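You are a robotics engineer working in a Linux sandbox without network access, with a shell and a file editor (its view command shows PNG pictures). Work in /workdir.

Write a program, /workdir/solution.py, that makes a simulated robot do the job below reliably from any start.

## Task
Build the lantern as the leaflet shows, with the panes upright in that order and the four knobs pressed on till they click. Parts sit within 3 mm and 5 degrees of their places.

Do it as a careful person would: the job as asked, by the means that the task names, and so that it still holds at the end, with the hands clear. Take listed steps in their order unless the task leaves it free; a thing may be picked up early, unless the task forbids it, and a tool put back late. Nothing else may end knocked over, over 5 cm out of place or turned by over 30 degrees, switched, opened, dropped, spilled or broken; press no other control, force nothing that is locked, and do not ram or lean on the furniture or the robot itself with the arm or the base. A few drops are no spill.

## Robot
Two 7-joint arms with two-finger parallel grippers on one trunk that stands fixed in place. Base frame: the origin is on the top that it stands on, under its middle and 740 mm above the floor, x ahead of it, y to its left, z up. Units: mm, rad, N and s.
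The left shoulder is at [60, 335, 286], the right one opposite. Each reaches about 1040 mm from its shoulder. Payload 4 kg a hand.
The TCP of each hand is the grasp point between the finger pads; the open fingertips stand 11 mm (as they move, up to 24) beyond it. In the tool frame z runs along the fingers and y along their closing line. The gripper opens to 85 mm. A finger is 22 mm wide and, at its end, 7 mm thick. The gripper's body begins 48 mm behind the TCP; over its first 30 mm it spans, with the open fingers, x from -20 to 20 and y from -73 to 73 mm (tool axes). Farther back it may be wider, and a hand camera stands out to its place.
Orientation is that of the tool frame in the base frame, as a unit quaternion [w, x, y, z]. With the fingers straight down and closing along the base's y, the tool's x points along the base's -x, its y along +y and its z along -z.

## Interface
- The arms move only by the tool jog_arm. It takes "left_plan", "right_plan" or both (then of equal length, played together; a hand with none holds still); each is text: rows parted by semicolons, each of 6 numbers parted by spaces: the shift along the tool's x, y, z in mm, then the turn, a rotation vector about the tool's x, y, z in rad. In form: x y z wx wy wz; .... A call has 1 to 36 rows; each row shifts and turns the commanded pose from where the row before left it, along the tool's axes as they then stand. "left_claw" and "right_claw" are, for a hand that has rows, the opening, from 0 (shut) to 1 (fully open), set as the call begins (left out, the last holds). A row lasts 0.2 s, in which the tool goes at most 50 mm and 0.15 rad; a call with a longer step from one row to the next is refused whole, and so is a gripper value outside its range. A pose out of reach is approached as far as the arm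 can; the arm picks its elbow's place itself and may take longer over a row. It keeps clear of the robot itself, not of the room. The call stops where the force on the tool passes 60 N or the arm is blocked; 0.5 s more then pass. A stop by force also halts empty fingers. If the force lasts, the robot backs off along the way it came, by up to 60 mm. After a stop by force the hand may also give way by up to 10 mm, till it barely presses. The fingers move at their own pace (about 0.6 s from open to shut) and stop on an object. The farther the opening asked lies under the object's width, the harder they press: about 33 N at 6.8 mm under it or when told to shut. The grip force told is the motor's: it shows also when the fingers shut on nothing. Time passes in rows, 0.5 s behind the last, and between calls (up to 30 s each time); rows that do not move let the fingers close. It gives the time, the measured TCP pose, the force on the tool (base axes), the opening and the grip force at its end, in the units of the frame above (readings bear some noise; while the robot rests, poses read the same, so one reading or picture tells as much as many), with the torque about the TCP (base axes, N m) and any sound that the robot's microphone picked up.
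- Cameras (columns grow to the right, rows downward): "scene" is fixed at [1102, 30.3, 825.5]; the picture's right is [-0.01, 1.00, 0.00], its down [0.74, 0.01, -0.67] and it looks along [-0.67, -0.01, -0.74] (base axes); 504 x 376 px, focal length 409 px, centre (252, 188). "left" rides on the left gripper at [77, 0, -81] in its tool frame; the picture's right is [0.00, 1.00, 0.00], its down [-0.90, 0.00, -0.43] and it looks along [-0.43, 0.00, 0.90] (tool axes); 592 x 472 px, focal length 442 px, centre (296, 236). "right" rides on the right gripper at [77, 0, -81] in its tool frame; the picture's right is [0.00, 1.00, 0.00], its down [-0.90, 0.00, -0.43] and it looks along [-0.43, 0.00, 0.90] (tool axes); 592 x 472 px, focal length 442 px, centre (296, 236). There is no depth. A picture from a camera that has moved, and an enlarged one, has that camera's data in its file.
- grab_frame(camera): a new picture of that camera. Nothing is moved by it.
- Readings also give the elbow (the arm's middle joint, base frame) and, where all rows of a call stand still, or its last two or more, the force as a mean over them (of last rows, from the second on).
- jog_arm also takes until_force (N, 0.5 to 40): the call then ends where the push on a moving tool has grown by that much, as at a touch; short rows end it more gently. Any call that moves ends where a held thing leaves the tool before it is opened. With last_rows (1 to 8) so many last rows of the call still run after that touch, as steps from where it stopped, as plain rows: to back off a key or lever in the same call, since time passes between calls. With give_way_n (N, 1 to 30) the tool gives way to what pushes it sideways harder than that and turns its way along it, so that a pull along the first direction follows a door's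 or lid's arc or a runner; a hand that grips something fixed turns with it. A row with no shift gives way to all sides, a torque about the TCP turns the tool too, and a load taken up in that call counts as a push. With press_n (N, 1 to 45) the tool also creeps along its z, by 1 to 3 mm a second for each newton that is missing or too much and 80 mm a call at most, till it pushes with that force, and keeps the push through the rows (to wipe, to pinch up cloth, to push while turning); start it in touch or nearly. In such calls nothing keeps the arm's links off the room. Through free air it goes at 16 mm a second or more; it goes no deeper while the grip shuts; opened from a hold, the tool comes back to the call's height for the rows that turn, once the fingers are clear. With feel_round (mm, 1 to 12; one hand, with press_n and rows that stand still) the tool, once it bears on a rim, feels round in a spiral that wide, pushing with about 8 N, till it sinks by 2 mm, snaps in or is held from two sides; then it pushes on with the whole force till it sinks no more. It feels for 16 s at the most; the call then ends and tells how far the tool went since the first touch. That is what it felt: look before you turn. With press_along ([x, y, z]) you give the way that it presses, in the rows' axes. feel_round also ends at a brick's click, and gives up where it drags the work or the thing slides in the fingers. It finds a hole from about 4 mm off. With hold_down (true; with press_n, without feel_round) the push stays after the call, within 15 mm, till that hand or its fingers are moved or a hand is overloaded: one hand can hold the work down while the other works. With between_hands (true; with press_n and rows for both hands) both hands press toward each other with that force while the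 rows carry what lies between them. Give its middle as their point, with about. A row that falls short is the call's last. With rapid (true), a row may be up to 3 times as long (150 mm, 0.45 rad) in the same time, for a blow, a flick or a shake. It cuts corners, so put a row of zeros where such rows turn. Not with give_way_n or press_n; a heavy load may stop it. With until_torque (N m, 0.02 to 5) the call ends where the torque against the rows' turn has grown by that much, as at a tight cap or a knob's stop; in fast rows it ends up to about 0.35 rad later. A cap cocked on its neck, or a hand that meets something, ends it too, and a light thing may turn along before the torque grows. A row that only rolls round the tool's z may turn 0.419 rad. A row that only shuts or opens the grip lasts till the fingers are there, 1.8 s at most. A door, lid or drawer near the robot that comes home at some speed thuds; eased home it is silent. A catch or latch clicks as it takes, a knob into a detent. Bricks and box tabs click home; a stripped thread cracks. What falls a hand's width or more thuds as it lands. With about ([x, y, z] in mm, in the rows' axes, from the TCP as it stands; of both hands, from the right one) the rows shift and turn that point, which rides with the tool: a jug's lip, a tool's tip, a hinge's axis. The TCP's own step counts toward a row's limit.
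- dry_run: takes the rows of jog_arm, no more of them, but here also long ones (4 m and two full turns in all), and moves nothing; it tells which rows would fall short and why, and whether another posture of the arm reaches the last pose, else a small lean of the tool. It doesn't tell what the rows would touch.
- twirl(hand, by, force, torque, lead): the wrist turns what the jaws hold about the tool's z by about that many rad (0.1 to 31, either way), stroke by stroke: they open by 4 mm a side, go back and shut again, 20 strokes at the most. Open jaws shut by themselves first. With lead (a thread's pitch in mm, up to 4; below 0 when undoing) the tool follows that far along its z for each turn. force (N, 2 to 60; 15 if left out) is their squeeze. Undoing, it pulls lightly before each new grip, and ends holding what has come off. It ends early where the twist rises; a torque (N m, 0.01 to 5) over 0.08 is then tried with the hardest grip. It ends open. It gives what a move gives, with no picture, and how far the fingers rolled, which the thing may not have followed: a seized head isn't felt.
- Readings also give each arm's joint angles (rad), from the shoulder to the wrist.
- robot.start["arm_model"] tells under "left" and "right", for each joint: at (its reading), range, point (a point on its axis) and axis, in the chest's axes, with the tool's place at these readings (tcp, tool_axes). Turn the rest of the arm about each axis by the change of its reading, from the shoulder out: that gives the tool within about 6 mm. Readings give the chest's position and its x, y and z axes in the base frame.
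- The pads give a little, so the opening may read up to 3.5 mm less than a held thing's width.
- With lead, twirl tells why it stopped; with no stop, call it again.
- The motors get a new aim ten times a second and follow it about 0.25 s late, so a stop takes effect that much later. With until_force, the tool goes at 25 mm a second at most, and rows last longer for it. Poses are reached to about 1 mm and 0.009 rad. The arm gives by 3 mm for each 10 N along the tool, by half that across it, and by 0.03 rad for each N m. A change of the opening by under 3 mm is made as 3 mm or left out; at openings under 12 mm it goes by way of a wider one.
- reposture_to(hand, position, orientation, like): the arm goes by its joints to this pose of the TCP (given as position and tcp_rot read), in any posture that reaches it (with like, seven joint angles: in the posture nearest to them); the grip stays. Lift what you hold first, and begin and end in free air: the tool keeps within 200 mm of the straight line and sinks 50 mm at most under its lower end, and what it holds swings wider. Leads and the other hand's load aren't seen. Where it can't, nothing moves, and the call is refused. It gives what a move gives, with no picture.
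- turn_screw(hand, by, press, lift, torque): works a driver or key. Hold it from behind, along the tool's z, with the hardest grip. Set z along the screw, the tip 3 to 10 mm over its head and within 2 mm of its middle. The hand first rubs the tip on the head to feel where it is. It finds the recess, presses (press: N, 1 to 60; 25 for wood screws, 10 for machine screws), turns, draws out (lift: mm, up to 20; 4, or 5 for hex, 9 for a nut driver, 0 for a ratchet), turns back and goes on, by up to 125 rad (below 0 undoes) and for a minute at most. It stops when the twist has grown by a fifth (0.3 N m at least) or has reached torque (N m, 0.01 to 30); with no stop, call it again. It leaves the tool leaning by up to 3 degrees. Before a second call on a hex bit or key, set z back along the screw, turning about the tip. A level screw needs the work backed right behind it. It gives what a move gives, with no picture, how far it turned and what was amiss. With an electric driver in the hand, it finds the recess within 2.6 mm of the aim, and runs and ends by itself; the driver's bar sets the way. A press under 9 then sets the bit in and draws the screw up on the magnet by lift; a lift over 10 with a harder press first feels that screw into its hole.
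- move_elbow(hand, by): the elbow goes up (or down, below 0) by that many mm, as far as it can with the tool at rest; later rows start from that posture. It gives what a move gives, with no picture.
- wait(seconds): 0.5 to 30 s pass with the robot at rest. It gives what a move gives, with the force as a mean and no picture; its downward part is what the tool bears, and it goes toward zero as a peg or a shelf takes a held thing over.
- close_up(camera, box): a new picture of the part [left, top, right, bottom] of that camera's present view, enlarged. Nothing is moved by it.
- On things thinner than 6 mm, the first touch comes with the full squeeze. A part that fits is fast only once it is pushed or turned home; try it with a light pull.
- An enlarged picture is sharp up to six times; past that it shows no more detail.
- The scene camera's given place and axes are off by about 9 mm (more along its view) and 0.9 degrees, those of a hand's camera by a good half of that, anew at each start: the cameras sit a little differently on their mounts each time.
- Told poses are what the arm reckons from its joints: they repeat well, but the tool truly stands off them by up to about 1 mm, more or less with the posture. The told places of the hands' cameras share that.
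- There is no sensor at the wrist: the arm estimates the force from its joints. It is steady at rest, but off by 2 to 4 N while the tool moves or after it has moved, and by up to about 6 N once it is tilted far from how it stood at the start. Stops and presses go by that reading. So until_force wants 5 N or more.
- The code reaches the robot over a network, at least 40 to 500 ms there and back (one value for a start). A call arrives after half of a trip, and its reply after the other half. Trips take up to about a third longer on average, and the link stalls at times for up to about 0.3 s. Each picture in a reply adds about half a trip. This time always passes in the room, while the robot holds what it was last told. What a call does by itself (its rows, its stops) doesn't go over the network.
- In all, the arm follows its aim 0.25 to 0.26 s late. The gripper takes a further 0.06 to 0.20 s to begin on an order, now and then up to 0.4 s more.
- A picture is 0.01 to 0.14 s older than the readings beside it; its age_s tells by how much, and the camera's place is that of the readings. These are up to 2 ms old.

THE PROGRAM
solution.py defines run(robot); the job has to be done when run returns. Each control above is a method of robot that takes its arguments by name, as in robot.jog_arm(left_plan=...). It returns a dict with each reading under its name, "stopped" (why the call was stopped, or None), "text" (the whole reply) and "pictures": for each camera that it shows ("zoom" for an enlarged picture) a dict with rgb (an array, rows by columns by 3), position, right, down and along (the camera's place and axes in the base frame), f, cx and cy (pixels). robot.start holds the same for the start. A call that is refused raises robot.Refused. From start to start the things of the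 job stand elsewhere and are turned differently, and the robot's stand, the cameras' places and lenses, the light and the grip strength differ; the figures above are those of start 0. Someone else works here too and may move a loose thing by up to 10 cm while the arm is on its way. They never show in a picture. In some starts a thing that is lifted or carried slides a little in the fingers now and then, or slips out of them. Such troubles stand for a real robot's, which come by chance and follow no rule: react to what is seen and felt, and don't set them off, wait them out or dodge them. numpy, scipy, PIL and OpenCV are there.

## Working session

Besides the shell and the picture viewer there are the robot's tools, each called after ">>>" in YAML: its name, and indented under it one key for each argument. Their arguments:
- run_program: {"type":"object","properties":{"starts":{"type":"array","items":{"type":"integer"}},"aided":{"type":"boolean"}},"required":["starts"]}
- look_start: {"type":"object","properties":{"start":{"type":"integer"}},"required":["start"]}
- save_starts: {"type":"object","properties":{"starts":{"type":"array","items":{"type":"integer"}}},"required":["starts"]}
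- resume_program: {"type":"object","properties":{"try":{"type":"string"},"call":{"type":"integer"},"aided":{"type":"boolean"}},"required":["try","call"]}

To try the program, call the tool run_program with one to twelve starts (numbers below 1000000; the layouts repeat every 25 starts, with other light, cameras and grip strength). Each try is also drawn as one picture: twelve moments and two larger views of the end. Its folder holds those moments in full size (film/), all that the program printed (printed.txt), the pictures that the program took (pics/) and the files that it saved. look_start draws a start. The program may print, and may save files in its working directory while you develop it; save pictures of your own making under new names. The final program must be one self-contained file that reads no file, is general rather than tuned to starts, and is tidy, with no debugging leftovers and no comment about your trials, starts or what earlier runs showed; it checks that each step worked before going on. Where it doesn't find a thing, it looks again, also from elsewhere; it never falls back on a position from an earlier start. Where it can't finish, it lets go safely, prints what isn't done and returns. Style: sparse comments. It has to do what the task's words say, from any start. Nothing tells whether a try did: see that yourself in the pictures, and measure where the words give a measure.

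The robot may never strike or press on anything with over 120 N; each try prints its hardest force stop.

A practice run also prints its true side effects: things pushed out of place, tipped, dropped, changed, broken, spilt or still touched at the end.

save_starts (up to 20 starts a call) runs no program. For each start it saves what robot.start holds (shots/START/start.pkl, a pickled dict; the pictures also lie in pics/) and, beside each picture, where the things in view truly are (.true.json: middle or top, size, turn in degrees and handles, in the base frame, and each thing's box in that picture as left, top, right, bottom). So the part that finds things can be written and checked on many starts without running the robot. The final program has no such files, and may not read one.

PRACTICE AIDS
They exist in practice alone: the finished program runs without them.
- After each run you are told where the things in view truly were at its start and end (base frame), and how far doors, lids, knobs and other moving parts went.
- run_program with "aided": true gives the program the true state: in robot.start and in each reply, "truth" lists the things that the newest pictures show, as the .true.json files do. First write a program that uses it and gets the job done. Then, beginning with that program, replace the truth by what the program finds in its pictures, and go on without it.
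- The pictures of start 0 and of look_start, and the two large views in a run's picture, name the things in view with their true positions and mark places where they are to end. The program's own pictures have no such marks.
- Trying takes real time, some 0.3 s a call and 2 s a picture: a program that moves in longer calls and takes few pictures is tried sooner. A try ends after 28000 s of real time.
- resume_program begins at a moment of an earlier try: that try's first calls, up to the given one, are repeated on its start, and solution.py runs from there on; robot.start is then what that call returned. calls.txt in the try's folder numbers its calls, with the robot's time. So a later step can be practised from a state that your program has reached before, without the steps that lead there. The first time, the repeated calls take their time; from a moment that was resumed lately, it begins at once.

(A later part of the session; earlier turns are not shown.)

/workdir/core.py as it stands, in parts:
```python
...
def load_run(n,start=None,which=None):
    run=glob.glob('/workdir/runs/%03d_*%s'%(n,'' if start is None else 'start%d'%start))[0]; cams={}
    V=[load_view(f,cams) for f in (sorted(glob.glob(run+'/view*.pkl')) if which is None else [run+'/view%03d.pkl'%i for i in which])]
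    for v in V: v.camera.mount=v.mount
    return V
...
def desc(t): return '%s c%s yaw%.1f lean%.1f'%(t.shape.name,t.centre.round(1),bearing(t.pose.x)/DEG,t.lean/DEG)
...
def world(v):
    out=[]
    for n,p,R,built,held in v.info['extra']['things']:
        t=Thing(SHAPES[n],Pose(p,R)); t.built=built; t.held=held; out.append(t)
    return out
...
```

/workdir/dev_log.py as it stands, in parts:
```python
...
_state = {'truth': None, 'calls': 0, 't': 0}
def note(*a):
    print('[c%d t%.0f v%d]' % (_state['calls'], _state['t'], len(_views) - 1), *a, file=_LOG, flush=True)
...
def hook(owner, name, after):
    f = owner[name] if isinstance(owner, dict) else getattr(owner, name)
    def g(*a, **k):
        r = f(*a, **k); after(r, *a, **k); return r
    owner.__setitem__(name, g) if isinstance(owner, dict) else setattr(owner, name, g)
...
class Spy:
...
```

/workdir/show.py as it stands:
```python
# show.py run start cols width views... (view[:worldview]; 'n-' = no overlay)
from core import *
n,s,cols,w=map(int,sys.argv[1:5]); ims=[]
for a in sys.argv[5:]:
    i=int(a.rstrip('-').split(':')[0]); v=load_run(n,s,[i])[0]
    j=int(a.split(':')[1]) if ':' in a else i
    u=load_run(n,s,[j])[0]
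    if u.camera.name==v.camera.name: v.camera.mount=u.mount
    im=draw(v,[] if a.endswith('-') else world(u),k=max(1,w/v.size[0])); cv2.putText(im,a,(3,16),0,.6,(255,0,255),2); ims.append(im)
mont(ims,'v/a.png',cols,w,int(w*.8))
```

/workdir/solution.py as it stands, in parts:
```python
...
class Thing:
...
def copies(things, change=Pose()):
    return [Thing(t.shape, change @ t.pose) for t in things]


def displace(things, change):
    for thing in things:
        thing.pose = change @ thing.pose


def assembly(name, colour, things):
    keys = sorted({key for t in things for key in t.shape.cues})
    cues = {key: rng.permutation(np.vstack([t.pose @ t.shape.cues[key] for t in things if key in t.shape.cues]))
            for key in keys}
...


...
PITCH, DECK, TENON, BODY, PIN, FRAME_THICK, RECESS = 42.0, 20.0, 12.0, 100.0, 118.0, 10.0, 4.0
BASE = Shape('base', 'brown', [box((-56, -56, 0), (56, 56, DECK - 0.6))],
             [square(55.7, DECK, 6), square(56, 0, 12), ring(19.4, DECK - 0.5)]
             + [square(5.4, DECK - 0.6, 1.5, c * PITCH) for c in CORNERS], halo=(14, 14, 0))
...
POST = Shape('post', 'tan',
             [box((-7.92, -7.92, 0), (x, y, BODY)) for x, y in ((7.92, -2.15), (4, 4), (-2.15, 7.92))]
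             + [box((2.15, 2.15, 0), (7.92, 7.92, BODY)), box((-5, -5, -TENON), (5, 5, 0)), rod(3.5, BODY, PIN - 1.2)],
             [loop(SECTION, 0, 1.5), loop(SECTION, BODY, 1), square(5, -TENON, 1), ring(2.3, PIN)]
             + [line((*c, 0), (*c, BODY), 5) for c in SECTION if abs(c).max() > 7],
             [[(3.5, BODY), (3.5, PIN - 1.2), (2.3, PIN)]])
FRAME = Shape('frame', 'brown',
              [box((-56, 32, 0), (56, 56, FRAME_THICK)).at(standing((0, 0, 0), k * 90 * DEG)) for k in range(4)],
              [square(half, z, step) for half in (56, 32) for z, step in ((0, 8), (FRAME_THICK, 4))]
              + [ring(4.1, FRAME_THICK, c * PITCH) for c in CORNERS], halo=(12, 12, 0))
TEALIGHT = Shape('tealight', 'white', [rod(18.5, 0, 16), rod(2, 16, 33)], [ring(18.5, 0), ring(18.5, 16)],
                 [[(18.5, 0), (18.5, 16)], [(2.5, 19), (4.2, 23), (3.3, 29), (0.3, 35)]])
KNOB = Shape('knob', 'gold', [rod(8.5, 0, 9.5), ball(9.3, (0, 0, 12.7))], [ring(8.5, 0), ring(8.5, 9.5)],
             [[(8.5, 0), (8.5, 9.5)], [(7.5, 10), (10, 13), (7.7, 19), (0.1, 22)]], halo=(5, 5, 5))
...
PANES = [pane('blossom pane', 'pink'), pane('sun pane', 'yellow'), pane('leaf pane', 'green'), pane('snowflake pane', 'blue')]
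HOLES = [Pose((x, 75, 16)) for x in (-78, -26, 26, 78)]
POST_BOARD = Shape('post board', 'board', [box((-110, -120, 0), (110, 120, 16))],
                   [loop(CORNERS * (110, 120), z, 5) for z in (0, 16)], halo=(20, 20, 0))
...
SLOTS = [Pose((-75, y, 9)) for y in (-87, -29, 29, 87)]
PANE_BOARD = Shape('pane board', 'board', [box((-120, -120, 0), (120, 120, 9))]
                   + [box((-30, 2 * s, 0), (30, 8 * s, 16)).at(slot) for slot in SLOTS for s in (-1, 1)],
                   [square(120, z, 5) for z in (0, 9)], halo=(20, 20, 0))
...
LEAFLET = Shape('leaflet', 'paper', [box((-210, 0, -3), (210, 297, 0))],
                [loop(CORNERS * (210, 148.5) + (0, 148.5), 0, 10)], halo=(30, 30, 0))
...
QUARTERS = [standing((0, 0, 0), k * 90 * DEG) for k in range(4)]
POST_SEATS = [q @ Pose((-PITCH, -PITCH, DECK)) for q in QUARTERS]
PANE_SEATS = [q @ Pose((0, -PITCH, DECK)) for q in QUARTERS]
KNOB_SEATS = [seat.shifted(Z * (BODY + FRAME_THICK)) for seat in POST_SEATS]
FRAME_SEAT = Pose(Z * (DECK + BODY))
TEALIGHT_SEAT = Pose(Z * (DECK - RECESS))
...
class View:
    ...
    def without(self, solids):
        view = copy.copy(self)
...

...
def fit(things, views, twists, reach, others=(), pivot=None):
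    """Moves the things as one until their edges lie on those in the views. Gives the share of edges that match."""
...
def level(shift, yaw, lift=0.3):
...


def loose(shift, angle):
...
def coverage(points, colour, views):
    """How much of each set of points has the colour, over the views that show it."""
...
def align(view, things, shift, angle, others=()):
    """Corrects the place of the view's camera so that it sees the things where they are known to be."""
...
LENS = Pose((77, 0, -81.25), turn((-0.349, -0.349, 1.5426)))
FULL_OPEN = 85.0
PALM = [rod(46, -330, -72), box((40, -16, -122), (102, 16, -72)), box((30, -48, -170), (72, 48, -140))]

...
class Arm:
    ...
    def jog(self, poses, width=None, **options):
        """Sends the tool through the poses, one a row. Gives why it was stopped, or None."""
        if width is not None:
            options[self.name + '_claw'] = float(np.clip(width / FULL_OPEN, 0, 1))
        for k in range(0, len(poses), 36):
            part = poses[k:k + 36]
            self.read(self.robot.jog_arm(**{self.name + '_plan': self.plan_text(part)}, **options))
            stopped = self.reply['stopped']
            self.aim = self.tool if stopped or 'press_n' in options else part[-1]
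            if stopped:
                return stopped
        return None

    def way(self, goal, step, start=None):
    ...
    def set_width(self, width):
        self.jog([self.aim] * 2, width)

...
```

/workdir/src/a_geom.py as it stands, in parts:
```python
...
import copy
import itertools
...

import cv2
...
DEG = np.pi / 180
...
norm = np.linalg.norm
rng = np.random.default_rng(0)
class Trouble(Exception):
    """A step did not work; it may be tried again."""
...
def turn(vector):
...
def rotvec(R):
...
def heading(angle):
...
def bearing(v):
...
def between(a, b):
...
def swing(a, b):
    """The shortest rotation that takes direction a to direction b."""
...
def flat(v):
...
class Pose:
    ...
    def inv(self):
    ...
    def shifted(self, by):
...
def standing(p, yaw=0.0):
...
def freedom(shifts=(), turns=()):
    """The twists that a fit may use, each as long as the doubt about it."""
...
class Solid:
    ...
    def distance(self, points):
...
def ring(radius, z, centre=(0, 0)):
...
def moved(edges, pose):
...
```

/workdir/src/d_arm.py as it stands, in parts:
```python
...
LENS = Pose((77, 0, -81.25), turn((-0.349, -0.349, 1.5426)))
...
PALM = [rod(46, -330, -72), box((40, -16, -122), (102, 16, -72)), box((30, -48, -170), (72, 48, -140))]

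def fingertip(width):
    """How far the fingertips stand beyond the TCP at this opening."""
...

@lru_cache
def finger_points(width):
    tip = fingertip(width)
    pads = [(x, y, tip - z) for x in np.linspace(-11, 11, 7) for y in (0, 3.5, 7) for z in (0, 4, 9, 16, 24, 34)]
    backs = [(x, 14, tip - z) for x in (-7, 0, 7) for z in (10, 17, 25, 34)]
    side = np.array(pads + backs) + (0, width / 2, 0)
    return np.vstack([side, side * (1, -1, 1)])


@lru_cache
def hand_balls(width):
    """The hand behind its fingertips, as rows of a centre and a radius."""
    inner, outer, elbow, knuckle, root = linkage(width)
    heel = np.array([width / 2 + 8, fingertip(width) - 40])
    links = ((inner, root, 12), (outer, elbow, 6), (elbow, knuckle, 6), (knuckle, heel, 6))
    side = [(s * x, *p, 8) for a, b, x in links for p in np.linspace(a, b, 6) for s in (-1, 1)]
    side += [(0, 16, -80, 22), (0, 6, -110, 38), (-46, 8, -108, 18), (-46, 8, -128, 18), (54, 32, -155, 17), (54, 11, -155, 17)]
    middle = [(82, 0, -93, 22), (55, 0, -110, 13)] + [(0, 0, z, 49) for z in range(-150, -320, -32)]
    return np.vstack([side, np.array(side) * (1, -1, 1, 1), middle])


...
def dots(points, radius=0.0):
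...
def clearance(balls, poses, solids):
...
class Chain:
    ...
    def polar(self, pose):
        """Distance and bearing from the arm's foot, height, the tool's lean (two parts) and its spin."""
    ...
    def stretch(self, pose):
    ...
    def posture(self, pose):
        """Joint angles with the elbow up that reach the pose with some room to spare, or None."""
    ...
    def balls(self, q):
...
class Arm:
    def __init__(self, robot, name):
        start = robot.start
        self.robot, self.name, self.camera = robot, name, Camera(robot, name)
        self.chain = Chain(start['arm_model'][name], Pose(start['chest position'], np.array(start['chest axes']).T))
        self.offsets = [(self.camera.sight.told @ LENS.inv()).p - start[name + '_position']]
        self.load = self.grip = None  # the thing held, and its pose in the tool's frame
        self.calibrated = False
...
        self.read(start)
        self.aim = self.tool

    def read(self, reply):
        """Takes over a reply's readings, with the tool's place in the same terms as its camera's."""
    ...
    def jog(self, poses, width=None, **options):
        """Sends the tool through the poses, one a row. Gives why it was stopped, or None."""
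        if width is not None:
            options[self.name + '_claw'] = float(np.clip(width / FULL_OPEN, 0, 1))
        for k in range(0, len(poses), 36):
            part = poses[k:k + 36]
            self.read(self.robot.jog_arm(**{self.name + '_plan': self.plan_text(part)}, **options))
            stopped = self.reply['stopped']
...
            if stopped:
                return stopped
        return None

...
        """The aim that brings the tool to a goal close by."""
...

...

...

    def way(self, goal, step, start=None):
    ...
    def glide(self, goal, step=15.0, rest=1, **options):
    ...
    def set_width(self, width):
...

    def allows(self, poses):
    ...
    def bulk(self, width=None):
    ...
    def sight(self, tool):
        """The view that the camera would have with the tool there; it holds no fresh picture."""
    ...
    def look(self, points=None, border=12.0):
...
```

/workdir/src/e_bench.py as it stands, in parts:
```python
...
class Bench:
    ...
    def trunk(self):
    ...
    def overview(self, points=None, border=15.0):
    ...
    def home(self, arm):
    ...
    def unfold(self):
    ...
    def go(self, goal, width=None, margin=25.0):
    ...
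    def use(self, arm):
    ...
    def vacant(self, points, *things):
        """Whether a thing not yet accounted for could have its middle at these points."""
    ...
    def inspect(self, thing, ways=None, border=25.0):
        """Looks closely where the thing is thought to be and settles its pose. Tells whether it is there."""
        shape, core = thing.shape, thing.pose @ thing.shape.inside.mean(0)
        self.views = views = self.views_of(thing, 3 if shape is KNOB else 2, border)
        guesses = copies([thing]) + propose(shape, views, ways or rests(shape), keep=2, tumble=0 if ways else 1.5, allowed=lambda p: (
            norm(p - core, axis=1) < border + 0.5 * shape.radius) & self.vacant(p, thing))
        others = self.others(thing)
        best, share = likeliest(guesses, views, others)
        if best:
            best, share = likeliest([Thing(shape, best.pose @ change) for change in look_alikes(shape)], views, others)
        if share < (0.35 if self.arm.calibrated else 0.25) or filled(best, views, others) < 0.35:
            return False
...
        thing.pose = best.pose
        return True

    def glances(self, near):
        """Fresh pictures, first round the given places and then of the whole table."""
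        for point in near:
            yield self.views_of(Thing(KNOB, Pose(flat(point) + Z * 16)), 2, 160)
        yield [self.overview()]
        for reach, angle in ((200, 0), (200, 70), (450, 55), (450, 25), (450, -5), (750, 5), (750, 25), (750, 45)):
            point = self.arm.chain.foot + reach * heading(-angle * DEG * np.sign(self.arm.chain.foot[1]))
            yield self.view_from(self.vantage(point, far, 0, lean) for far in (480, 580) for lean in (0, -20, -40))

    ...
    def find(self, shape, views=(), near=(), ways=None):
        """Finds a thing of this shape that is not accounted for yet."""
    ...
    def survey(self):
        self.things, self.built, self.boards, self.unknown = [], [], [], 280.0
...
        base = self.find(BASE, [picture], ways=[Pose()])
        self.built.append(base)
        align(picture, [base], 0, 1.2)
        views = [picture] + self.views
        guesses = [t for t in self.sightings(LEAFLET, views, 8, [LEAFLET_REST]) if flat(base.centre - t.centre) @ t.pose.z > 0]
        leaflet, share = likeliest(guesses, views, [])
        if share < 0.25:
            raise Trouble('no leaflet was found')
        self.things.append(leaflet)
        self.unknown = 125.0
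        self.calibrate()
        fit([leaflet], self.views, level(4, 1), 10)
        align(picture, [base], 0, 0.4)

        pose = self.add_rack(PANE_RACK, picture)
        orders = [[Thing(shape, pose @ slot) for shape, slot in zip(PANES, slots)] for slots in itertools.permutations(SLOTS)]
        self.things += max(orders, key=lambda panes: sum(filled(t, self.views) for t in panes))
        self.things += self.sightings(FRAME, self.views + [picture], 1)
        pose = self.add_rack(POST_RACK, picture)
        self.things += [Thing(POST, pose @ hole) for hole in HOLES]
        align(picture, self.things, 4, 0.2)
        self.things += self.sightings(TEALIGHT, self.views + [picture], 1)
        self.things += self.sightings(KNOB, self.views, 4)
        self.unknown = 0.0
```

```bash
cd /workdir
cat > src/f_plan.py <<'E'


# ---------------------------------------------------------------- planning a grasp

Grasp = namedtuple('Grasp', 'cost hand width tilt')  # hand: the tool in the part's frame; tilt is None if the hold is rough
Plan = namedtuple('Plan', 'cost arm grasp opening')


def pinches(point, across, down, width, depths, most_tilt, rough=False):
    """Ways to close along across on a point of the part, with the fingertips so deep beyond it."""
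    for tilt in range(-most_tilt, most_tilt + 1, 15):
        along = turn(across * tilt * DEG) @ down
        R = np.c_[np.cross(across, along), across, along]
        for (rank, depth), aside in itertools.product(enumerate(depths), (0, -5.5, 5.5)):
            hand = Pose(point + R @ (aside, 0, depth - fingertip(width)), R)
            yield Grasp(0.5 * rank + 0.1 * abs(aside) + 10 * rough, hand, width, None if rough else abs(tilt))


def grasps(part):
    shape, down = part.shape, -Z @ part.pose.R
    compass = [heading(angle * DEG) for angle in range(0, 360, 15)]
    if shape is TEALIGHT:
        families = [(Z * 11, way, -Z, 37, (8, 5), 180) for way in compass]
    elif shape is KNOB:
        families = [(Z * 13, way, -Z, 19.4, (9, 6, 4), 180) for way in compass]
        families += [(Z * 11, way @ part.pose.R, down, 23, (7, 4), 60, True) for way in compass]
    elif shape is POST:
        families = [(Z * height, way, -Z, 16, (18, 10, 6, 3.5), 90) for way in compass[::6] for height in (84, 60)]
    elif shape is FRAME:
        families = [(way * 44 + Z * 5, way * side, -Z, 24, (3.3, 1.8, 0.2, -1.3), 45) for way in compass[::6] for side in (-1, 1)]
    else:
        families = [(Z * 88, Y * side, -Z, 3, (14, 8), 90) for side in (-1, 1)]
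    return [grasp for family in families for grasp in pinches(*family)]


def effort(arm, tool):
    spin = arm.chain.polar(tool)[5]
    return ((between(tool.z, -Z) / (35 * DEG)) ** 2 + (spin / (140 * DEG)) ** 2 + (tool.y[2] / 0.4) ** 2
            + max(0, arm.chain.stretch(tool) - 685) / 15)


def room(arm, tool, openings, solids):
    """The least gap round the fingers as they come to the pose, or 0 where the hand or the arm can't go."""
    poses = [tool, tool.shifted(-20 * tool.z), tool.shifted(-STANDOFF * tool.z), tool.shifted(30 * Z)]
    gap = clearance(dots(np.vstack([finger_points(width) for width in openings])), poses, solids).min()
    if gap < 1.2 or clearance(np.vstack([hand_balls(width) for width in openings]), poses, solids).min() < 3:
        return 0.0
    for pose in poses[::2]:
        q = arm.chain.posture(pose)
        if q is None or clearance(arm.chain.balls(q), [Pose()], solids)[0] < 15:
            return 0.0
    return gap


def apart(a, b):
    return norm(a.p - b.p) + 100 * norm(rotvec(a.R @ b.R.T))


class Planner:
    """Chooses the arm, the grasp and the place for one part."""

    def __init__(self, part, solids, failures):
        self.part, self.solids, self.failures = part, solids, failures
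        self.known = {}

    def rough_cost(self, arm, tool):
        return effort(arm, tool) + sum(4 * max(0, 1 - apart(tool, failed) / 60) for failed in self.failures)

    def cramp(self, arm, tool, width):
        """The extra cost of a tight spot, and how far the fingers may open there."""
        key = (arm.name, *np.round(tool.p, 1), *np.round(tool.R.ravel(), 2))
        if key not in self.known:
            self.known[key] = np.inf, None
            for extra, spare in ((0, 14), (1.5, 7)):
                gap = room(arm, tool, (width, min(width + spare, FULL_OPEN)), self.solids)
                if gap:
                    self.known[key] = extra + 0.3 * max(0, 3 - gap), min(width + spare, FULL_OPEN)
                    break
        return self.known[key]

    def place(self, arm, grasp, places, bound=np.inf):
        """The cheapest of the (cost, pose) places that the part can be brought to in this grasp: cost, pose, opening."""
        best = (bound, None, None)
        tools = [(cost, pose, pose @ grasp.hand) for cost, pose in places if cost < bound]
        options = [(cost + self.rough_cost(arm, tool), pose, tool) for cost, pose, tool in tools if tool.z[2] < -0.4]
        for cost, pose, tool in sorted(options, key=lambda option: option[0])[:40]:
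            if cost >= best[0]:
                break
            extra, opening = self.cramp(arm, tool, grasp.width)
            if cost + extra < best[0]:
                best = (cost + extra, pose, opening)
        return best

    def grasp(self, arms, places_for):
        """The cheapest plan over the (cost, arm) choices."""
        tools = [(grasp, self.part.pose @ grasp.hand) for grasp in grasps(self.part)]
        options = [(cost + grasp.cost + self.rough_cost(arm, tool), arm, grasp, tool) for grasp, tool in tools
                   for cost, arm in arms if tool.z[2] < -0.4 and arm.chain.stretch(tool) < 725]
        best = Plan(np.inf, None, None, None)
        for cost, arm, grasp, tool in sorted(options, key=lambda option: option[0]):
            if cost >= best.cost:
                break
            extra, opening = self.cramp(arm, tool, grasp.width)
            if cost + extra < best.cost:
                more, pose, _ = self.place(arm, grasp, places_for(arm, grasp), best.cost - cost - extra)
                if pose:
                    best = Plan(cost + extra + more, arm, grasp, opening)
        if best.arm is None:
            raise Trouble(f'the {self.part.shape.name} lies where no hand can take it')
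        return best
E
cat > src/g_build.py <<'E'


# ---------------------------------------------------------------- building

def sink(shape):
    """How far the part goes down into or onto what holds it."""
    return {TEALIGHT: RECESS, POST: TENON, FRAME: PIN - BODY, KNOB: PIN - BODY - FRAME_THICK}.get(shape, BODY)


def symmetries(shape):
    count = {TEALIGHT: 24, KNOB: 24, POST: 1, FRAME: 4}.get(shape, 2)
    return [standing((0, 0, 0), 2 * np.pi * k / count) for k in range(count)]


class Builder(Bench):
    def __init__(self, robot):
        super().__init__(robot)
        self.grasp = None
        self.failures, self.last_seen, self.spots = [], [], []

    def mounted(self, shape, seat):
        """The part of the lantern that sits in this seat, or None."""
        return next((t for t in self.built if t.shape is shape and norm(t.pose.p - (self.built[0].pose @ seat).p) < 15), None)

    def seats(self, shape):
        """The poses in which a part of this shape would be where it belongs."""
        base = self.built[0].pose
        pins = [post and post.pose @ (Z * BODY) for post in (self.mounted(POST, seat) for seat in POST_SEATS)]
        if shape is TEALIGHT:
            seats = [base @ TEALIGHT_SEAT]
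        elif shape is POST:
            seats = [base @ seat for seat in POST_SEATS if not self.mounted(POST, seat)]
        elif shape is FRAME:
            seats = [Pose(np.mean(pins, axis=0), base.R)]
        elif shape is KNOB:
            seats = [Pose(pin + Z * FRAME_THICK, base.R) for pin, seat in zip(pins, KNOB_SEATS) if not self.mounted(KNOB, seat)]
        else:
            first = [k for k, seat in enumerate(PANE_SEATS) if self.mounted(PANES[0], seat)]
            sides = [(k + PANES.index(shape)) % 4 for k in first or range(4)]
            seats = [standing((pins[k] + pins[k - 3]) / 2 - Z * BODY, bearing(pins[k - 3] - pins[k])) for k in sides]
        return [seat @ same for seat in seats for same in symmetries(shape)]

    def sits(self, part):
        for seat in self.seats(part.shape):
            twist = part.lean if part.shape in (TEALIGHT, KNOB) else norm(rotvec(seat.R.T @ part.pose.R))
            if norm(part.centre - seat @ part.shape.centre) < 2.2 and twist < 4.5 * DEG:
                return True
        return False

    def free_spots(self):
        """Places on the mat with room round them, the roomiest first."""
        grid = np.array([(x, y, 0.0) for x in range(200, 900, 20) for y in range(-500, 600, 20)])
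        patch = np.vstack([ring(radius, 0)[::4, :3] for radius in (10, 30, 55)])
        grid = grid[coverage(grid[:, None] + patch, 'mat', [self.picture]) > 0.9]
        space = np.min([s.distance(grid + Z * height) for s in self.others() + self.trunk() for height in (10, 150)], axis=0)
        away = norm(grid - self.built[0].centre, axis=1)
        spots = []
        for k in np.argsort(0.15 * away - np.minimum(space, 90)):
            if space[k] > 45 and all(norm(grid[k] - spot) > 70 for spot in spots):
                spots.append(grid[k])
        return spots[:3]

    def stopovers(self, part, grasp):
        """Places, with their costs, to set the part down for a better grasp."""
        shape = part.shape
        if shape is POST or shape in PANES:
            board, stands = (self.boards[1], HOLES) if shape is POST else (self.boards[0], SLOTS)
            poses = [board.pose @ stand @ q for stand in stands for q in QUARTERS[::1 if shape is POST else 2]]
            return [(8, pose) for pose in poses if self.vacant(pose.p[None] + Z * 40, part)[0] and apart(pose, part.pose) > 20]
        if grasp.tilt is None:
            turns = [(12, part.pose.R)]
        else:
            leans = {TEALIGHT: {0: 0, 15: 2, 30: 4, 45: 7, 135: 18}, KNOB: {0: 0, 15: 5, 85: 9, 150: 18}}.get(shape, {0: 0})
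            turns = [(cost, turn(grasp.hand.y * angle * DEG)) for lean, cost in leans.items() for angle in {lean, -lean}]
        return [(4 + cost + rank, standing(spot, yaw * DEG) @ Pose(-Z * (shape.hull @ R[2]).min(), R))
                for cost, R in turns if (R @ grasp.hand.z)[2] < -0.4
                for rank, spot in enumerate(self.spots) for yaw in range(0, 360, 30)]

    def places(self, part, grasp):
        fit_to_mount = grasp.tilt is not None and grasp.tilt <= (15 if part.shape in (TEALIGHT, KNOB) else 45)
        return [(0, seat) for seat in self.seats(part.shape) * fit_to_mount] + self.stopovers(part, grasp)

    def choose(self, shape):
        """A loose part of this shape, freshly seen."""
        def crowding(thing):
            return thing.lean - norm(flat(thing.centre) - self.arms[0].chain.foot) / 500

        for part in sorted((t for t in self.things if t.shape is shape and t not in self.built), key=crowding):
            self.use(min(self.arms, key=lambda arm: max(norm(part.centre - arm.chain.foot), 700) + 90 * (arm.name == 'left')))
            if self.inspect(part):
                return part
            self.forget(part)
        return self.find(shape, near=self.last_seen[::-1][:2])

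    def forget(self, part):
        self.things.remove(part)
        self.last_seen.append(part.centre)

    def take(self, part):
        planner = Planner(part, self.others(part) + self.trunk(), self.failures)
        arms = [(0 if arm is self.arm else 2 if arm.calibrated else 5, arm) for arm in self.arms]
        _, arm, grasp, opening = planner.grasp(arms, lambda arm, grasp: self.places(part, grasp))
        self.use(arm)
        goal = part.pose @ grasp.hand
        self.failures.append(goal)
        self.go(goal.shifted(-STANDOFF * goal.z), opening)
        if fit([part], [arm.look(part.corners)], level(1.2, 0.5), 3.5, self.others(part)) < 0.4:
            raise Trouble(f'the {part.shape.name} is no longer where it was seen')
        goal = part.pose @ grasp.hand
        arm.glide(arm.aiming(goal.shifted(-(STANDOFF - 12) * goal.z)), 6)
        if not arm.allows([arm.aiming(goal)]) or arm.glide(arm.aiming(goal), 4, until_force=8):
            raise Trouble(f'the fingers did not get round the {part.shape.name}')
        arm.set_width(0)
        if abs(arm.width - grasp.width) > (2 if grasp.tilt is not None else 6):
            arm.set_width(opening)
            raise Trouble(f'the fingers did not close well on the {part.shape.name}')
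        slide = (goal.p - arm.tool.p) @ goal.R * (1, 0, 1)
        arm.hold(part, grasp.hand.inv().shifted(slide))
        self.grasp = grasp
        if arm.glide(arm.aim.shifted(Z * 30), 5, until_force=20):
            arm.release(opening)
            raise Trouble(f'the {part.shape.name} is stuck')
        self.failures.pop()

    def relocate(self):
        """Finds the lantern again after it was moved."""
        base = self.built[0]
        shape = assembly('lantern', 'brown', copies(self.built, base.pose.inv()))
        self.things = [t for t in self.things if t not in self.built]
        self.unknown = shape.corners[:, 2].max()
        try:
            found = self.find(shape, [self.overview(base.corners, 150)], [base.centre], [Pose()])
            self.things.remove(found)
            displace(self.built, found.pose @ base.pose.inv())
        finally:
            self.things += self.built
            self.unknown = 0.0

    def watch(self, part, ground):
        """Views of the part and of what it goes into, from the hand and from the front."""
        arm, others = self.arm, self.others(*ground)
        points = np.vstack([part.centre, *(t.corners for t in ground or [part])])
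        near = arm.look(points)
        if not ground:
            return [near]
        fit(ground, [near], level(2, 1, 0.1), 6, others)
        if fit(ground, [near], level(0.5, 0.3, 0.3), 1.5, others) < 0.4:
            self.back_off()
            if ground is self.built:
                self.relocate()
            raise Trouble(f'the {ground[0].shape.name} was not where it had been seen')
        far = self.overview(np.vstack([points, part.corners]), 6)
        return [near, far] if align(far, ground, 0, 0.1, others) else [near]

    def gauge(self, views):
        """Measures how the held part sits in the fingers."""
        arm = self.arm
        part, axes, pivot = arm.load, arm.tool.R.T, arm.tool @ (Z * 12)
        firm = freedom(axes * [[0.7], [0.4], [0.7]], axes * 0.6 * DEG)
        results = []
        for doubt in (0, 1, 2.5):
            trial = copies([part])
            if doubt:
                fit(trial, views, firm * np.c_[[4 * doubt, 1, 5 * doubt, 1, 6 * doubt, 1]], 8 * doubt, self.others(part), pivot)
            fit(trial, views, firm, 2.5, self.others(part), pivot)
            results.append((fit(trial, views, firm / 2, 1.2, self.others(part), pivot) - 0.015 * doubt, trial[0].pose))
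        share, pose = max(results, key=lambda result: result[0])
        if share < 0.35:
            raise Trouble(f'the {part.shape.name} is not seen in the fingers')
        arm.hold(part, arm.tool.inv() @ pose)
        return share

    def put(self, part):
        """Brings the held part to its seat if the grasp allows, else to a stopover."""
        arm, shape = self.arm, part.shape
        grasp = self.grasp._replace(hand=arm.grip.inv())
        planner = Planner(part, self.others(part) + self.trunk(), self.failures)
        _, target, opening = planner.place(arm, grasp, self.places(part, grasp))
        if target is None:
            raise Trouble(f'there is no place for the {shape.name}')
        mounting = any(apart(target, seat) < 1 for seat in self.seats(shape))
        ground = self.built if mounting else [self.boards[1]] if shape is POST else [self.boards[0]] if shape in PANES else []
        depth = sink(shape) if mounting else 16 if ground else 0
        top = max([t.corners[:, 2].max() for t in ground], default=0)
        self.failures.append(target @ grasp.hand)
        self.go(target.shifted(Z * (top + 14 - (target @ shape.hull)[:, 2].min())) @ grasp.hand)
        self.failures.pop()
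        misses = 0
        for _ in range(14):
            anchor = ground[0].pose if ground else Pose()
            views = self.watch(part, ground)
            if grasp.tilt is not None:
                self.gauge(views)
            if ground:
                target = ground[0].pose @ anchor.inv() @ target
            if mounting:
                self.follow_posts(views)
                target = min(self.seats(shape), key=lambda seat: apart(seat, target))
            if self.line_up(part, target, depth) or not ground:
                if self.lower(part, target.shifted(flat(rng.normal(0, 0.1 * misses, 3))), depth):
                    break
                misses += 1
        else:
            raise Trouble(f'the {shape.name} does not go in')
        if mounting and shape is KNOB:
            self.press()
        arm.release(opening)
        arm.glide(arm.aim.shifted(-STANDOFF * arm.aim.z), 10, 2)
        if mounting:
            views = self.watch(part, ground)
            fit([part], views, loose(0.8, 0.7), 3, self.others(part))
            return fit([part], views, loose(0.4, 0.5), 1.5, self.others(part)) > 0.4 and self.sits(part)
        return False

    def follow_posts(self, views):
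        """Until the frame is on, the posts have a little play."""
        for post in (t for t in self.built if t.shape is POST and not self.mounted(FRAME, FRAME_SEAT)):
            trial = copies([post])
            twists = freedom([X * 0.3, Y * 0.3], np.diag([0.2, 0.2, 1]) * DEG)
            if fit(trial, views, twists, 1.5, self.others(post), post.pose.p) > 0.5:
                post.pose = trial[0].pose

    def line_up(self, part, target, depth):
        """Brings the part just over its place. Tells whether it was nearly there already."""
        arm = self.arm
        over = target.shifted(Z * (depth + 5))
        twist = swing(part.pose.z, target.z) if part.shape in (TEALIGHT, KNOB) else target.R @ part.pose.R.T
        askew = norm(rotvec(twist)) > (0.5 if part.shape in PANES else 1.0) * DEG
        if not askew and norm(flat(over.p - part.pose.p)) < 1.5 and abs(over.p - part.pose.p)[2] < 3:
            return True
        goal = arm.aiming(Pose(over.p, twist @ part.pose.R if askew else part.pose.R) @ arm.grip.inv())
        above = goal.shifted(Z * max(arm.aim.p[2] - goal.p[2], 3))
        if arm.jog(arm.way(above, 4) + arm.way(goal, 4, above) + [goal] * 2, until_force=8):
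            arm.glide(arm.aim.shifted(Z * 10), 4, 2)
        return False

    def lower(self, part, target, depth):
        """Lowers the part till it bears. If that is short of its place, lifts it again and gives False."""
        arm = self.arm
        goal = arm.aiming(arm.tool.shifted(target.p - part.pose.p))
        heights = np.r_[depth + 7, np.arange(depth + 7, depth - 5, -1.3), np.arange(depth - 5, 7, -4.5), np.arange(min(7, depth - 5), -4, -1)]
        arm.jog([goal.shifted(Z * height) for height in heights if height > -3.5], until_force=7)
        short = part.pose.p[2] - target.p[2]
        if short < (depth - 1.5 if part.shape is KNOB and depth else 1.8 if depth else 6):
            return True
        arm.glide(arm.aim.shifted(Z * (depth + 6 - min(short, depth))), 4, 2)
        return False

    def press(self):
        arm = self.arm
        for force in (15, 25, 35, 45):
            arm.jog([arm.aim] * 6, press_n=force, press_along=(-Z @ arm.tool.R).tolist())
            if 'click' in arm.reply['text']:
                return True
        return False

    def back_off(self):
        arm = self.arm
        arm.aim = arm.tool
        way = Z if arm.load else -arm.tool.z
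        for _ in range(5):
            if clearance(arm.bulk(), [arm.tool], self.others(arm.load))[0] > 25 or arm.glide(arm.aim.shifted(way * 35), 5, until_force=20):
                break

    def mount(self, shape):
        self.failures, self.last_seen = [], []
        why = f'the {shape.name} does not sit in its place'
        for _ in range(10):
            try:
                self.spots = self.free_spots()
                part = self.arm.load
                if part is None:
                    part = self.choose(shape)
                    if self.sits(part):
                        break
                    self.take(part)
                if self.put(part):
                    break
            except Trouble as trouble:
                why = str(trouble)
                self.back_off()
        else:
            raise Trouble(why)
        self.built.append(part)


STEPS = [TEALIGHT] + [POST] * 4 + PANES + [FRAME] + [KNOB] * 4


def run(robot):
    builder = Builder(robot)
    builder.unfold()
    builder.survey()
    for shape in STEPS:
        builder.mount(shape)
E
python3 - <<'E'
s=open('src/a_geom.py').read()
s=s.replace("import itertools\n","import itertools\nfrom collections import namedtuple\nfrom functools import lru_cache\n")
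open('src/a_geom.py','w').write(s)
s=open('src/d_arm.py').read()
s=s.replace("FULL_OPEN = 85.0\n","FULL_OPEN, STANDOFF = 85.0, 50.0\n")
s=s.replace("def finger_points(","@lru_cache\ndef finger_points(").replace("def hand_balls(","@lru_cache\ndef hand_balls(")
s=s.replace("""        self.calibrated = False
""","""        self.calibrated = False
        self.drifts = [np.zeros(3)]  # how far the tool lately stood off its aim
""")
s=s.replace("""            self.aim = self.tool if stopped or 'press_n' in options else part[-1]
            if stopped:
                return stopped
        return None
""","""            forced = stopped or 'press_n' in options
            if forced or norm(part[-1].p - self.aim.p) > 45 or norm(part[-1].R - self.aim.R) > 0.03:
                self.drifts = []
            self.aim = self.tool if forced else part[-1]
            self.drifts.append(self.tool.p - self.aim.p)
            if self.load and self.width < 1.2:
                lost, self.load = self.load, None
                raise Trouble(f'the {lost.shape.name} slipped out of the fingers')
            if stopped:
                return stopped
        return None

    def aiming(self, goal):
        \"\"\"The aim that brings the tool to a goal close by.\"\"\"
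        return Pose(goal.p - np.mean(self.drifts[-4:], axis=0), goal.R @ self.tool.R.T @ self.aim.R)

    def hold(self, thing, grip):
        self.load, self.grip = thing, grip
        self.place(self.tool)

    def release(self, width):
        self.load = None
        self.set_width(width)
""")
s=s.replace("self.jog([self.aim] * 2, width)","self.jog([self.aim] * 4, width)")
open('src/d_arm.py','w').write(s)
s=open('src/e_bench.py').read()
s=s.replace("        picture = self.overview()\n        base","        self.picture = picture = self.overview()\n        base")
s=s.replace("""        thing.pose = best.pose
        return True""","""        if shape in (TEALIGHT, KNOB) and best.lean < 7 * DEG:
            displace([best], Pose(best.centre, swing(best.pose.z, Z)) @ Pose(-best.centre))
        thing.pose = best.pose
        return True""")
open('src/e_bench.py','w').write(s)
E
cat > dev_run.py <<'E'
def _off(part, t):
    d = t.inv() @ part.pose
    return d.p, rotvec(d.R) / DEG
hook(Planner, 'grasp', lambda r, p, *a: note('plan', round(r.cost, 2), r.arm.name, 'tilt', r.grasp.tilt, r.grasp.hand.p, r.opening, r.arm.chain.polar(p.part.pose @ r.grasp.hand), 'cpu', round(time.process_time())))
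hook(Builder, 'take', lambda r, b, p: note('took', desc(p), 'width', b.arm.width))
hook(Builder, 'gauge', lambda r, b, v: note('  gauge', len(v), round(r, 2), (b.arm.grip @ b.grasp.hand) @ (Z * 12) - Z * 12, rotvec((b.arm.grip @ b.grasp.hand).R) / DEG))
_line_up = Builder.line_up
def line_up(b, p, t, d):
    note('  off', *_off(p, t), 'drift', b.arm.drifts[-1], len(b.arm.drifts)); return _line_up(b, p, t, d)
Builder.line_up = line_up
hook(Builder, 'watch', lambda r, b, p, g: g and note('  watch', len(r), desc(g[0]), [round(fit(copies(g), [v], level(.01, .01, .01), 1, b.others(*g)), 2) for v in r]))
hook(Builder, 'lower', lambda r, b, p, t, d: note('  lower', r, *_off(p, t), b.arm.force))
hook(Builder, 'press', lambda r, b, *a: note('  press', r, b.arm.tool.p, b.arm.force))
hook(Builder, 'put', lambda r, b, p: note('PUT', r, desc(p), *_off(p, min(b.seats(p.shape), key=lambda s: apart(s, p.pose)))))
def _save(r, b, *a):
    S = dict(things=[(t.shape.name, t.pose.p, t.pose.R) for t in b.things], built=[b.things.index(t) for t in b.built], boards=[b.things.index(t) for t in b.boards], arm=b.arms.index(b.arm),
             arms=[(a.camera.mount.p, a.camera.mount.R, a.calibrated, a.offsets, a.aim.p, a.aim.R, {k: v for k, v in a.reply.items() if k != 'pictures'}) for a in b.arms], scene=(b.scene.mount.p, b.scene.mount.R), picture=b.picture.rgb,
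             start=b.arm.robot.start, calls=_state['calls'])
    pickle.dump(S, open('state%04d.pkl' % _state['calls'], 'wb')); note('STATE', len(b.built))
hook(Builder, 'mount', _save); hook(Bench, 'survey', _save)
_run = run
def run(robot):
    robot = Spy(robot)
    if RESUME:
        S = pickle.loads(RESUME); robot.start = S['start']; _state['calls'] = S['calls']
        def survey(b):
            names = {s.name: s for s in STEPS + [BASE, LEAFLET, POST_BOARD, PANE_BOARD]}
            b.things = [Thing(names[n], Pose(p, R)) for n, p, R in S['things']]
            b.built, b.boards, b.arm, b.unknown = [b.things[k] for k in S['built']], [b.things[k] for k in S['boards']], b.arms[S['arm']], 0
            for a, (p, R, c, o, ap, aR, reply) in zip(b.arms, S['arms']):
                a.camera.mount, a.calibrated, a.offsets, a.aim = Pose(p, R), c, o, Pose(ap, aR); a.read(reply)
            b.scene.mount = Pose(*S['scene']); b.picture = b.scene.sight.without([]); b.picture.rgb = S['picture']
            del STEPS[:len(b.built) - 1]
        Builder.survey, Builder.unfold = survey, lambda b: None
    try: _run(robot)
    except Exception:
        import traceback; note(traceback.format_exc()); print(traceback.format_exc()[-700:])
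    note('END cpu', time.process_time())
E
cat > build.py <<'E'
import sys,glob,base64,zlib
src=''.join(open(f).read() for f in sorted(glob.glob('src/*.py')))
args=sys.argv[1:]
if args[:1]==['dev']:
    state=args[1:]; args=['dev_log.py','dev_run.py']
    src+='\n\nimport base64, zlib\nRESUME = '+('zlib.decompress(base64.b64decode(%r))'%base64.b64encode(zlib.compress(open(state[0],'rb').read())) if state else 'None')+'\n'
for f in args: src+='\n\n'+open(f).read()
open('solution.py','w').write(src)
compile(src,'solution.py','exec')
E
cat >> core.py <<'E'
class FakeRobot:
    class Refused(Exception): pass
    def __init__(s,start): s.start=pickle.load(open('/workdir/shots/%d/start.pkl'%start,'rb'))
def builder(n,s,i,shot=None):
    v=load_run(n,s,[i])[0]; b=Builder(FakeRobot(s%25 if shot is None else shot)); b.things=world(v); b.built=[t for t in b.things if t.built]; b.built.sort(key=lambda t:t.shape is not BASE)
    b.boards=[t for t in b.things if t.shape in (PANE_BOARD,POST_BOARD)]; b.unknown=0; b.picture=load_run(n,s,[0])[0]
    for a in b.arms: a.aim=a.tool=b.home(a); a.joints=a.chain.posture(a.tool)
    return b
E
cat > t.py <<'E'
from core import *
import time
b=builder(13,24,31)
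[t for t in b.things if t.shape is TEALIGHT][0].pose=Pose((343,-306,16))
b.spots=b.free_spots(); print(b.spots)
for shape in STEPS:
    part=[t for t in b.things if t.shape is shape and t not in b.built][-1]; t0=time.time()
    pl=Planner(part,b.others(part)+b.trunk(),[])
    r=pl.grasp([(0,b.arms[0]),(5,b.arms[1])],lambda a,g:b.places(part,g))
    c,pose,op=pl.place(r.arm,r.grasp,b.places(part,r.grasp))
    print(desc(part),round(r.cost,1),r.arm.name,r.grasp.tilt,r.opening,r.arm.chain.polar(part.pose@r.grasp.hand),'->',desc(Thing(shape,pose)),r.arm.chain.polar(pose@r.grasp.hand),round(time.time()-t0,1))
    part.pose=min(b.seats(shape),key=lambda s:apart(s,pose)); b.built.append(part)
E
python3 t.py
```

```text
[array([ 480., -320.,    0.]), array([ 560., -320.,    0.]), array([ 420., -380.,    0.])]
tealight c[ 343.  -306.    31.1] yaw0.0 lean0.0 0.6 right 0 51 [284.02   0.08  45.38   0.     0.    -0.08] -> tealight c[ 484.9 -166.7   31.1] yaw22.0 lean0.0 [455.24   0.37  45.38   0.     0.     0.02] 0.8
post c[ 327.9 -135.9   67.9] yaw-0.6 lean0.4 0.1 right 0 30 [331.06   0.63 105.46   0.     0.    -0.64] -> post c[ 448.3 -213.5   72.4] yaw7.0 lean0.0 [405.44   0.29 110.     0.     0.    -0.17] 0.2
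post c[ 275.5 -138.2   68.9] yaw-0.0 lean0.0 0.4 right 0 30 [288.53   0.73 106.54   0.     0.    -0.73] -> post c[ 531.7 -203.4   72.4] yaw97.0 lean0.0 [488.43   0.26 110.     0.     0.     1.43] 0.3
post c[ 223.5 -138.2   68.9] yaw-0.0 lean0.0 0.6 right 0 30 [252.08   0.87 114.54   0.     0.     0.71] -> post c[ 438.1 -130.1   72.4] yaw-83.0 lean0.0 [427.75   0.49 118.     0.     0.    -0.36] 0.3
post c[ 171.5 -138.2   68.9] yaw-0.0 lean0.0 0.6 right 0 30 [221.92   1.04 106.54   0.     0.     0.53] -> post c[ 521.5 -120.    72.4] yaw-173.0 lean0.0 [507.11   0.43 110.     0.     0.    -1.88] 0.3
blossom pane c[ 700.2 -185.8   57.6] yaw-172.0 lean1.5 0.0 right 0 17 [656.24   0.22 106.08   0.03   0.    -0.08] -> blossom pane c[ 490.  -208.4   69.5] yaw-173.0 lean0.0 [446.89   0.28 118.     0.     0.    -0.15] 0.0
sun pane c[ 716.9 -299.9   56.7] yaw8.1 lean0.0 0.3 right 0 17 [657.56   0.05 105.2    0.     0.     0.1 ] -> sun pane c[ 526.6 -161.7   69.5] yaw97.0 lean0.0 [496.08   0.35 118.     0.     0.     1.35] 0.0
leaf pane c[ 692.3 -127.6   56.7] yaw8.1 lean0.0 0.0 right 0 17 [663.97   0.31 105.2    0.     0.    -0.17] -> leaf pane c[ 479.8 -125.1   69.5] yaw7.0 lean0.0 [467.23   0.45 118.     0.     0.    -0.33] 0.0
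snowflake pane c[ 708.7 -242.4   56.7] yaw8.1 lean0.0 0.3 right 0 17 [654.58   0.13 105.2    0.     0.     0.01] -> snowflake pane c[ 443.2 -171.8   69.5] yaw97.0 lean0.0 [414.62   0.39 118.     0.     0.     1.3 ] 0.0
frame c[ 864.7 -178.6   14. ] yaw107.1 lean0.0 2.7 right 30 38 [818.66   0.13  35.98   0.09  -0.52   0.17] -> frame c[ 484.9 -166.7  125. ] yaw97.0 lean0.0 [440.32   0.27 146.98  -0.08  -0.52  -0.15] 0.2
knob c[ 179.  -388.3   10.3] yaw-26.1 lean81.3 9.4 right 30 33.4 [133.65  -0.35  27.42  -0.89   0.11  -1.67] -> knob c[ 480.  -320.    10.7] yaw90.0 lean0.0 [434.88   0.02  27.57   0.01   0.52  -0.02] 7.1
knob c[  81.4 -204.8   11.4] yaw50.7 lean151.6 27.2 right 150 33.4 [125.93   1.5   24.53  -1.02  -0.06  -1.45] -> knob c[ 474.8 -321.4   11.4] yaw64.1 lean150.0 [419.15   0.02  29.41   0.     0.     0.24] 28.8
knob c[ 163.2 -267.1   27.6] yaw21.8 lean1.1 5.6 left 0 33.4 [610.06  -1.39  44.96   0.02   0.01   0.73] -> knob c[ 438.1 -130.1  140.7] yaw7.0 lean0.0 [601.01  -0.88 158.     0.     0.    -0.04] 12.1
knob c[ 256.4 -342.8   13.6] yaw50.0 lean0.4 6.2 left 15 33.4 [702.24  -1.29  31.84  -0.06  -0.25  -0.19] -> knob c[ 521.5 -120.   140.7] yaw97.0 lean0.0 [645.93  -0.77 158.91   0.03  -0.26   0.11] 4.2
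```

```bash
cd /workdir
python3 build.py dev
```

```text
(no output)
```

>>> run_program:
  starts: [4,5]
  aided: true

```text
start 4: the program ran to its end; ended at 1230 s after 553 calls; force stops 0; side effects: none; picture: runs/014_start4/film.png
truly, at the start (base frame, mm): lantern base middle [460.0, -156.0, 10.0], turned -7.0 degrees; battery tealight middle [328.0, -223.0, 34.0], turned -142.0 degrees; lantern post middle [172.0, -135.0, 69.0], turned 0.0 degrees; lantern post middle [224.0, -135.0, 69.0], turned 0.0 degrees; lantern post middle [276.0, -135.0, 69.0], turned 0.0 degrees; lantern post middle [328.0, -135.0, 69.0], turned 0.0 degrees; blossom pane middle [689.0, -186.0, 59.0], turned 10.0 degrees; sun pane middle [708.0, -301.0, 59.0], turned 10.0 degrees; leaf pane middle [680.0, -129.0, 59.0], turned 10.0 degrees; snowflake pane middle [699.0, -244.0, 59.0], turned 10.0 degrees; lantern frame middle [905.0, -196.0, 12.0], turned -32.0 degrees; lantern knob middle [173.0, -174.0, 27.0], turned 123.0 degrees; lantern knob middle [226.0, -182.0, 27.0], turned -38.0 degrees; lantern knob middle [265.0, -342.0, 11.0], turned 48.0 degrees; lantern knob middle [224.0, -308.0, 27.0], turned 20.0 degrees; lantern leaflet middle [500.0, 50.0, 133.0], turned 0.0 degrees
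truly, at the end (base frame, mm): lantern base middle [460.0, -156.0, 10.0], turned -6.0 degrees; battery tealight middle [460.0, -156.0, 33.0], turned -139.0 degrees; lantern post middle [498.0, -202.0, 73.0], turned 84.0 degrees; lantern post middle [507.0, -118.0, 73.0], turned 174.0 degrees; lantern post middle [414.0, -193.0, 73.0], turned -6.0 degrees; lantern post middle [423.0, -110.0, 73.0], turned -96.0 degrees; blossom pane middle [456.0, -197.0, 70.0], turned -6.0 degrees; sun pane middle [503.0, -161.0, 70.0], turned 84.0 degrees; leaf pane middle [464.0, -114.0, 70.0], turned -6.0 degrees; snowflake pane middle [419.0, -152.0, 70.0], turned 84.0 degrees; lantern frame middle [461.0, -156.0, 125.0], turned 84.0 degrees; lantern knob middle [173.0, -174.0, 27.0], turned 123.0 degrees; lantern knob middle [226.0, -182.0, 27.0], turned -38.0 degrees; lantern knob middle [265.0, -342.0, 11.0], turned 48.0 degrees; lantern knob middle [224.0, -308.0, 27.0], turned 20.0 degrees; lantern leaflet middle [500.0, 50.0, 133.0], turned 0.0 degrees
Traceback (most recent call last):
  File "solution.py", line 1633, in run
    try: _run(robot)
         ~~~~^^^^^^^
  File "solution.py", line 1545, in run
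    builder.mount(shape)
    ~~~~~~~~~~~~~^^^^^^^
  File "solution.py", line 1570, in g
    r = f(*a, **k); after(r, *a, **k); return r
  File "solution.py", line 1533, in mount
    raise Trouble(why)
<run_path>.Trouble: the left camera could not be measured

start 5: the program ran to its end; ended at 52 s after 19 calls; force stops 0; side effects: none; picture: runs/014_start5/film.png
truly, at the start (base frame, mm): lantern base middle [444.0, 59.0, 10.0], turned 16.0 degrees; battery tealight middle [346.0, -123.0, 34.0], turned -55.0 degrees; lantern post middle [146.0, -107.0, 69.0], turned 50.0 degrees; lantern post middle [180.0, -67.0, 69.0], turned 50.0 degrees; lantern post middle [214.0, -28.0, 69.0], turned 50.0 degrees; lantern post middle [247.0, 12.0, 69.0], turned 50.0 degrees; blossom pane middle [524.0, 190.0, 59.0], turned 46.0 degrees; sun pane middle [608.0, 110.0, 59.0], turned 46.0 degrees; leaf pane middle [482.0, 230.0, 59.0], turned 46.0 degrees; snowflake pane middle [566.0, 150.0, 59.0], turned 46.0 degrees; lantern frame middle [708.0, 264.0, 14.0], turned 153.0 degrees; lantern knob middle [271.0, -305.0, 11.0], turned -109.0 degrees; lantern knob middle [206.0, -198.0, 27.0], turned 134.0 degrees; lantern knob middle [207.0, -106.0, 27.0], turned -73.0 degrees; lantern knob middle [286.0, -205.0, 27.0], turned 158.0 degrees; lantern leaflet middle [249.0, 253.0, 133.0], turned 45.0 degrees
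truly, at the end (base frame, mm): lantern base middle [444.0, 59.0, 10.0], turned 16.0 degrees; battery tealight middle [346.0, -123.0, 34.0], turned -55.0 degrees; lantern post middle [146.0, -107.0, 69.0], turned 50.0 degrees; lantern post middle [180.0, -67.0, 69.0], turned 50.0 degrees; lantern post middle [214.0, -28.0, 69.0], turned 50.0 degrees; lantern post middle [247.0, 12.0, 69.0], turned 50.0 degrees; blossom pane middle [524.0, 190.0, 59.0], turned 46.0 degrees; sun pane middle [608.0, 110.0, 59.0], turned 46.0 degrees; leaf pane middle [482.0, 230.0, 59.0], turned 46.0 degrees; snowflake pane middle [566.0, 150.0, 59.0], turned 46.0 degrees; lantern frame middle [708.0, 264.0, 14.0], turned 153.0 degrees; lantern knob middle [271.0, -305.0, 11.0], turned -109.0 degrees; lantern knob middle [206.0, -198.0, 27.0], turned 134.0 degrees; lantern knob middle [207.0, -106.0, 27.0], turned -73.0 degrees; lantern knob middle [286.0, -205.0, 27.0], turned 158.0 degrees; lantern leaflet middle [249.0, 253.0, 133.0], turned 45.0 degrees
f.vantage(middle, close + farther + more, spin, 0, aside) for more in (0, 50, 100, 150)), corners)
             ~~~~~~~~~~~~~~^^^^^^^^^^^^^^^^^^^^^^^^^^^^^^^^^^^^^^^^^^^^^^^^^^^^^^^^^^^^^^^^^^^^^^^^^^^^^^^^^^^^^^^^^^^^^^^^^^^^^^^
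  File "solution.py", line 1023, in view_from
    if self.arm.travel(tool, self.obstacles(), None if self.arm.load else FULL_OPEN):
       ~~~~~~~~~~~~~~~^^^^^^^^^^^^^^^^^^^^^^^^^^^^^^^^^^^^^^^^^^^^^^^^^^^^^^^^^^^^^^
  File "solution.py", line 1570, in g
    r = f(*a, **k); after(r, *a, **k); return r
  File "solution.py", line 895, in travel
    raise Trouble(f'the {self.name} arm did not arrive ({stopped})')
<run_path>.Trouble: the right arm did not arrive (None)
```

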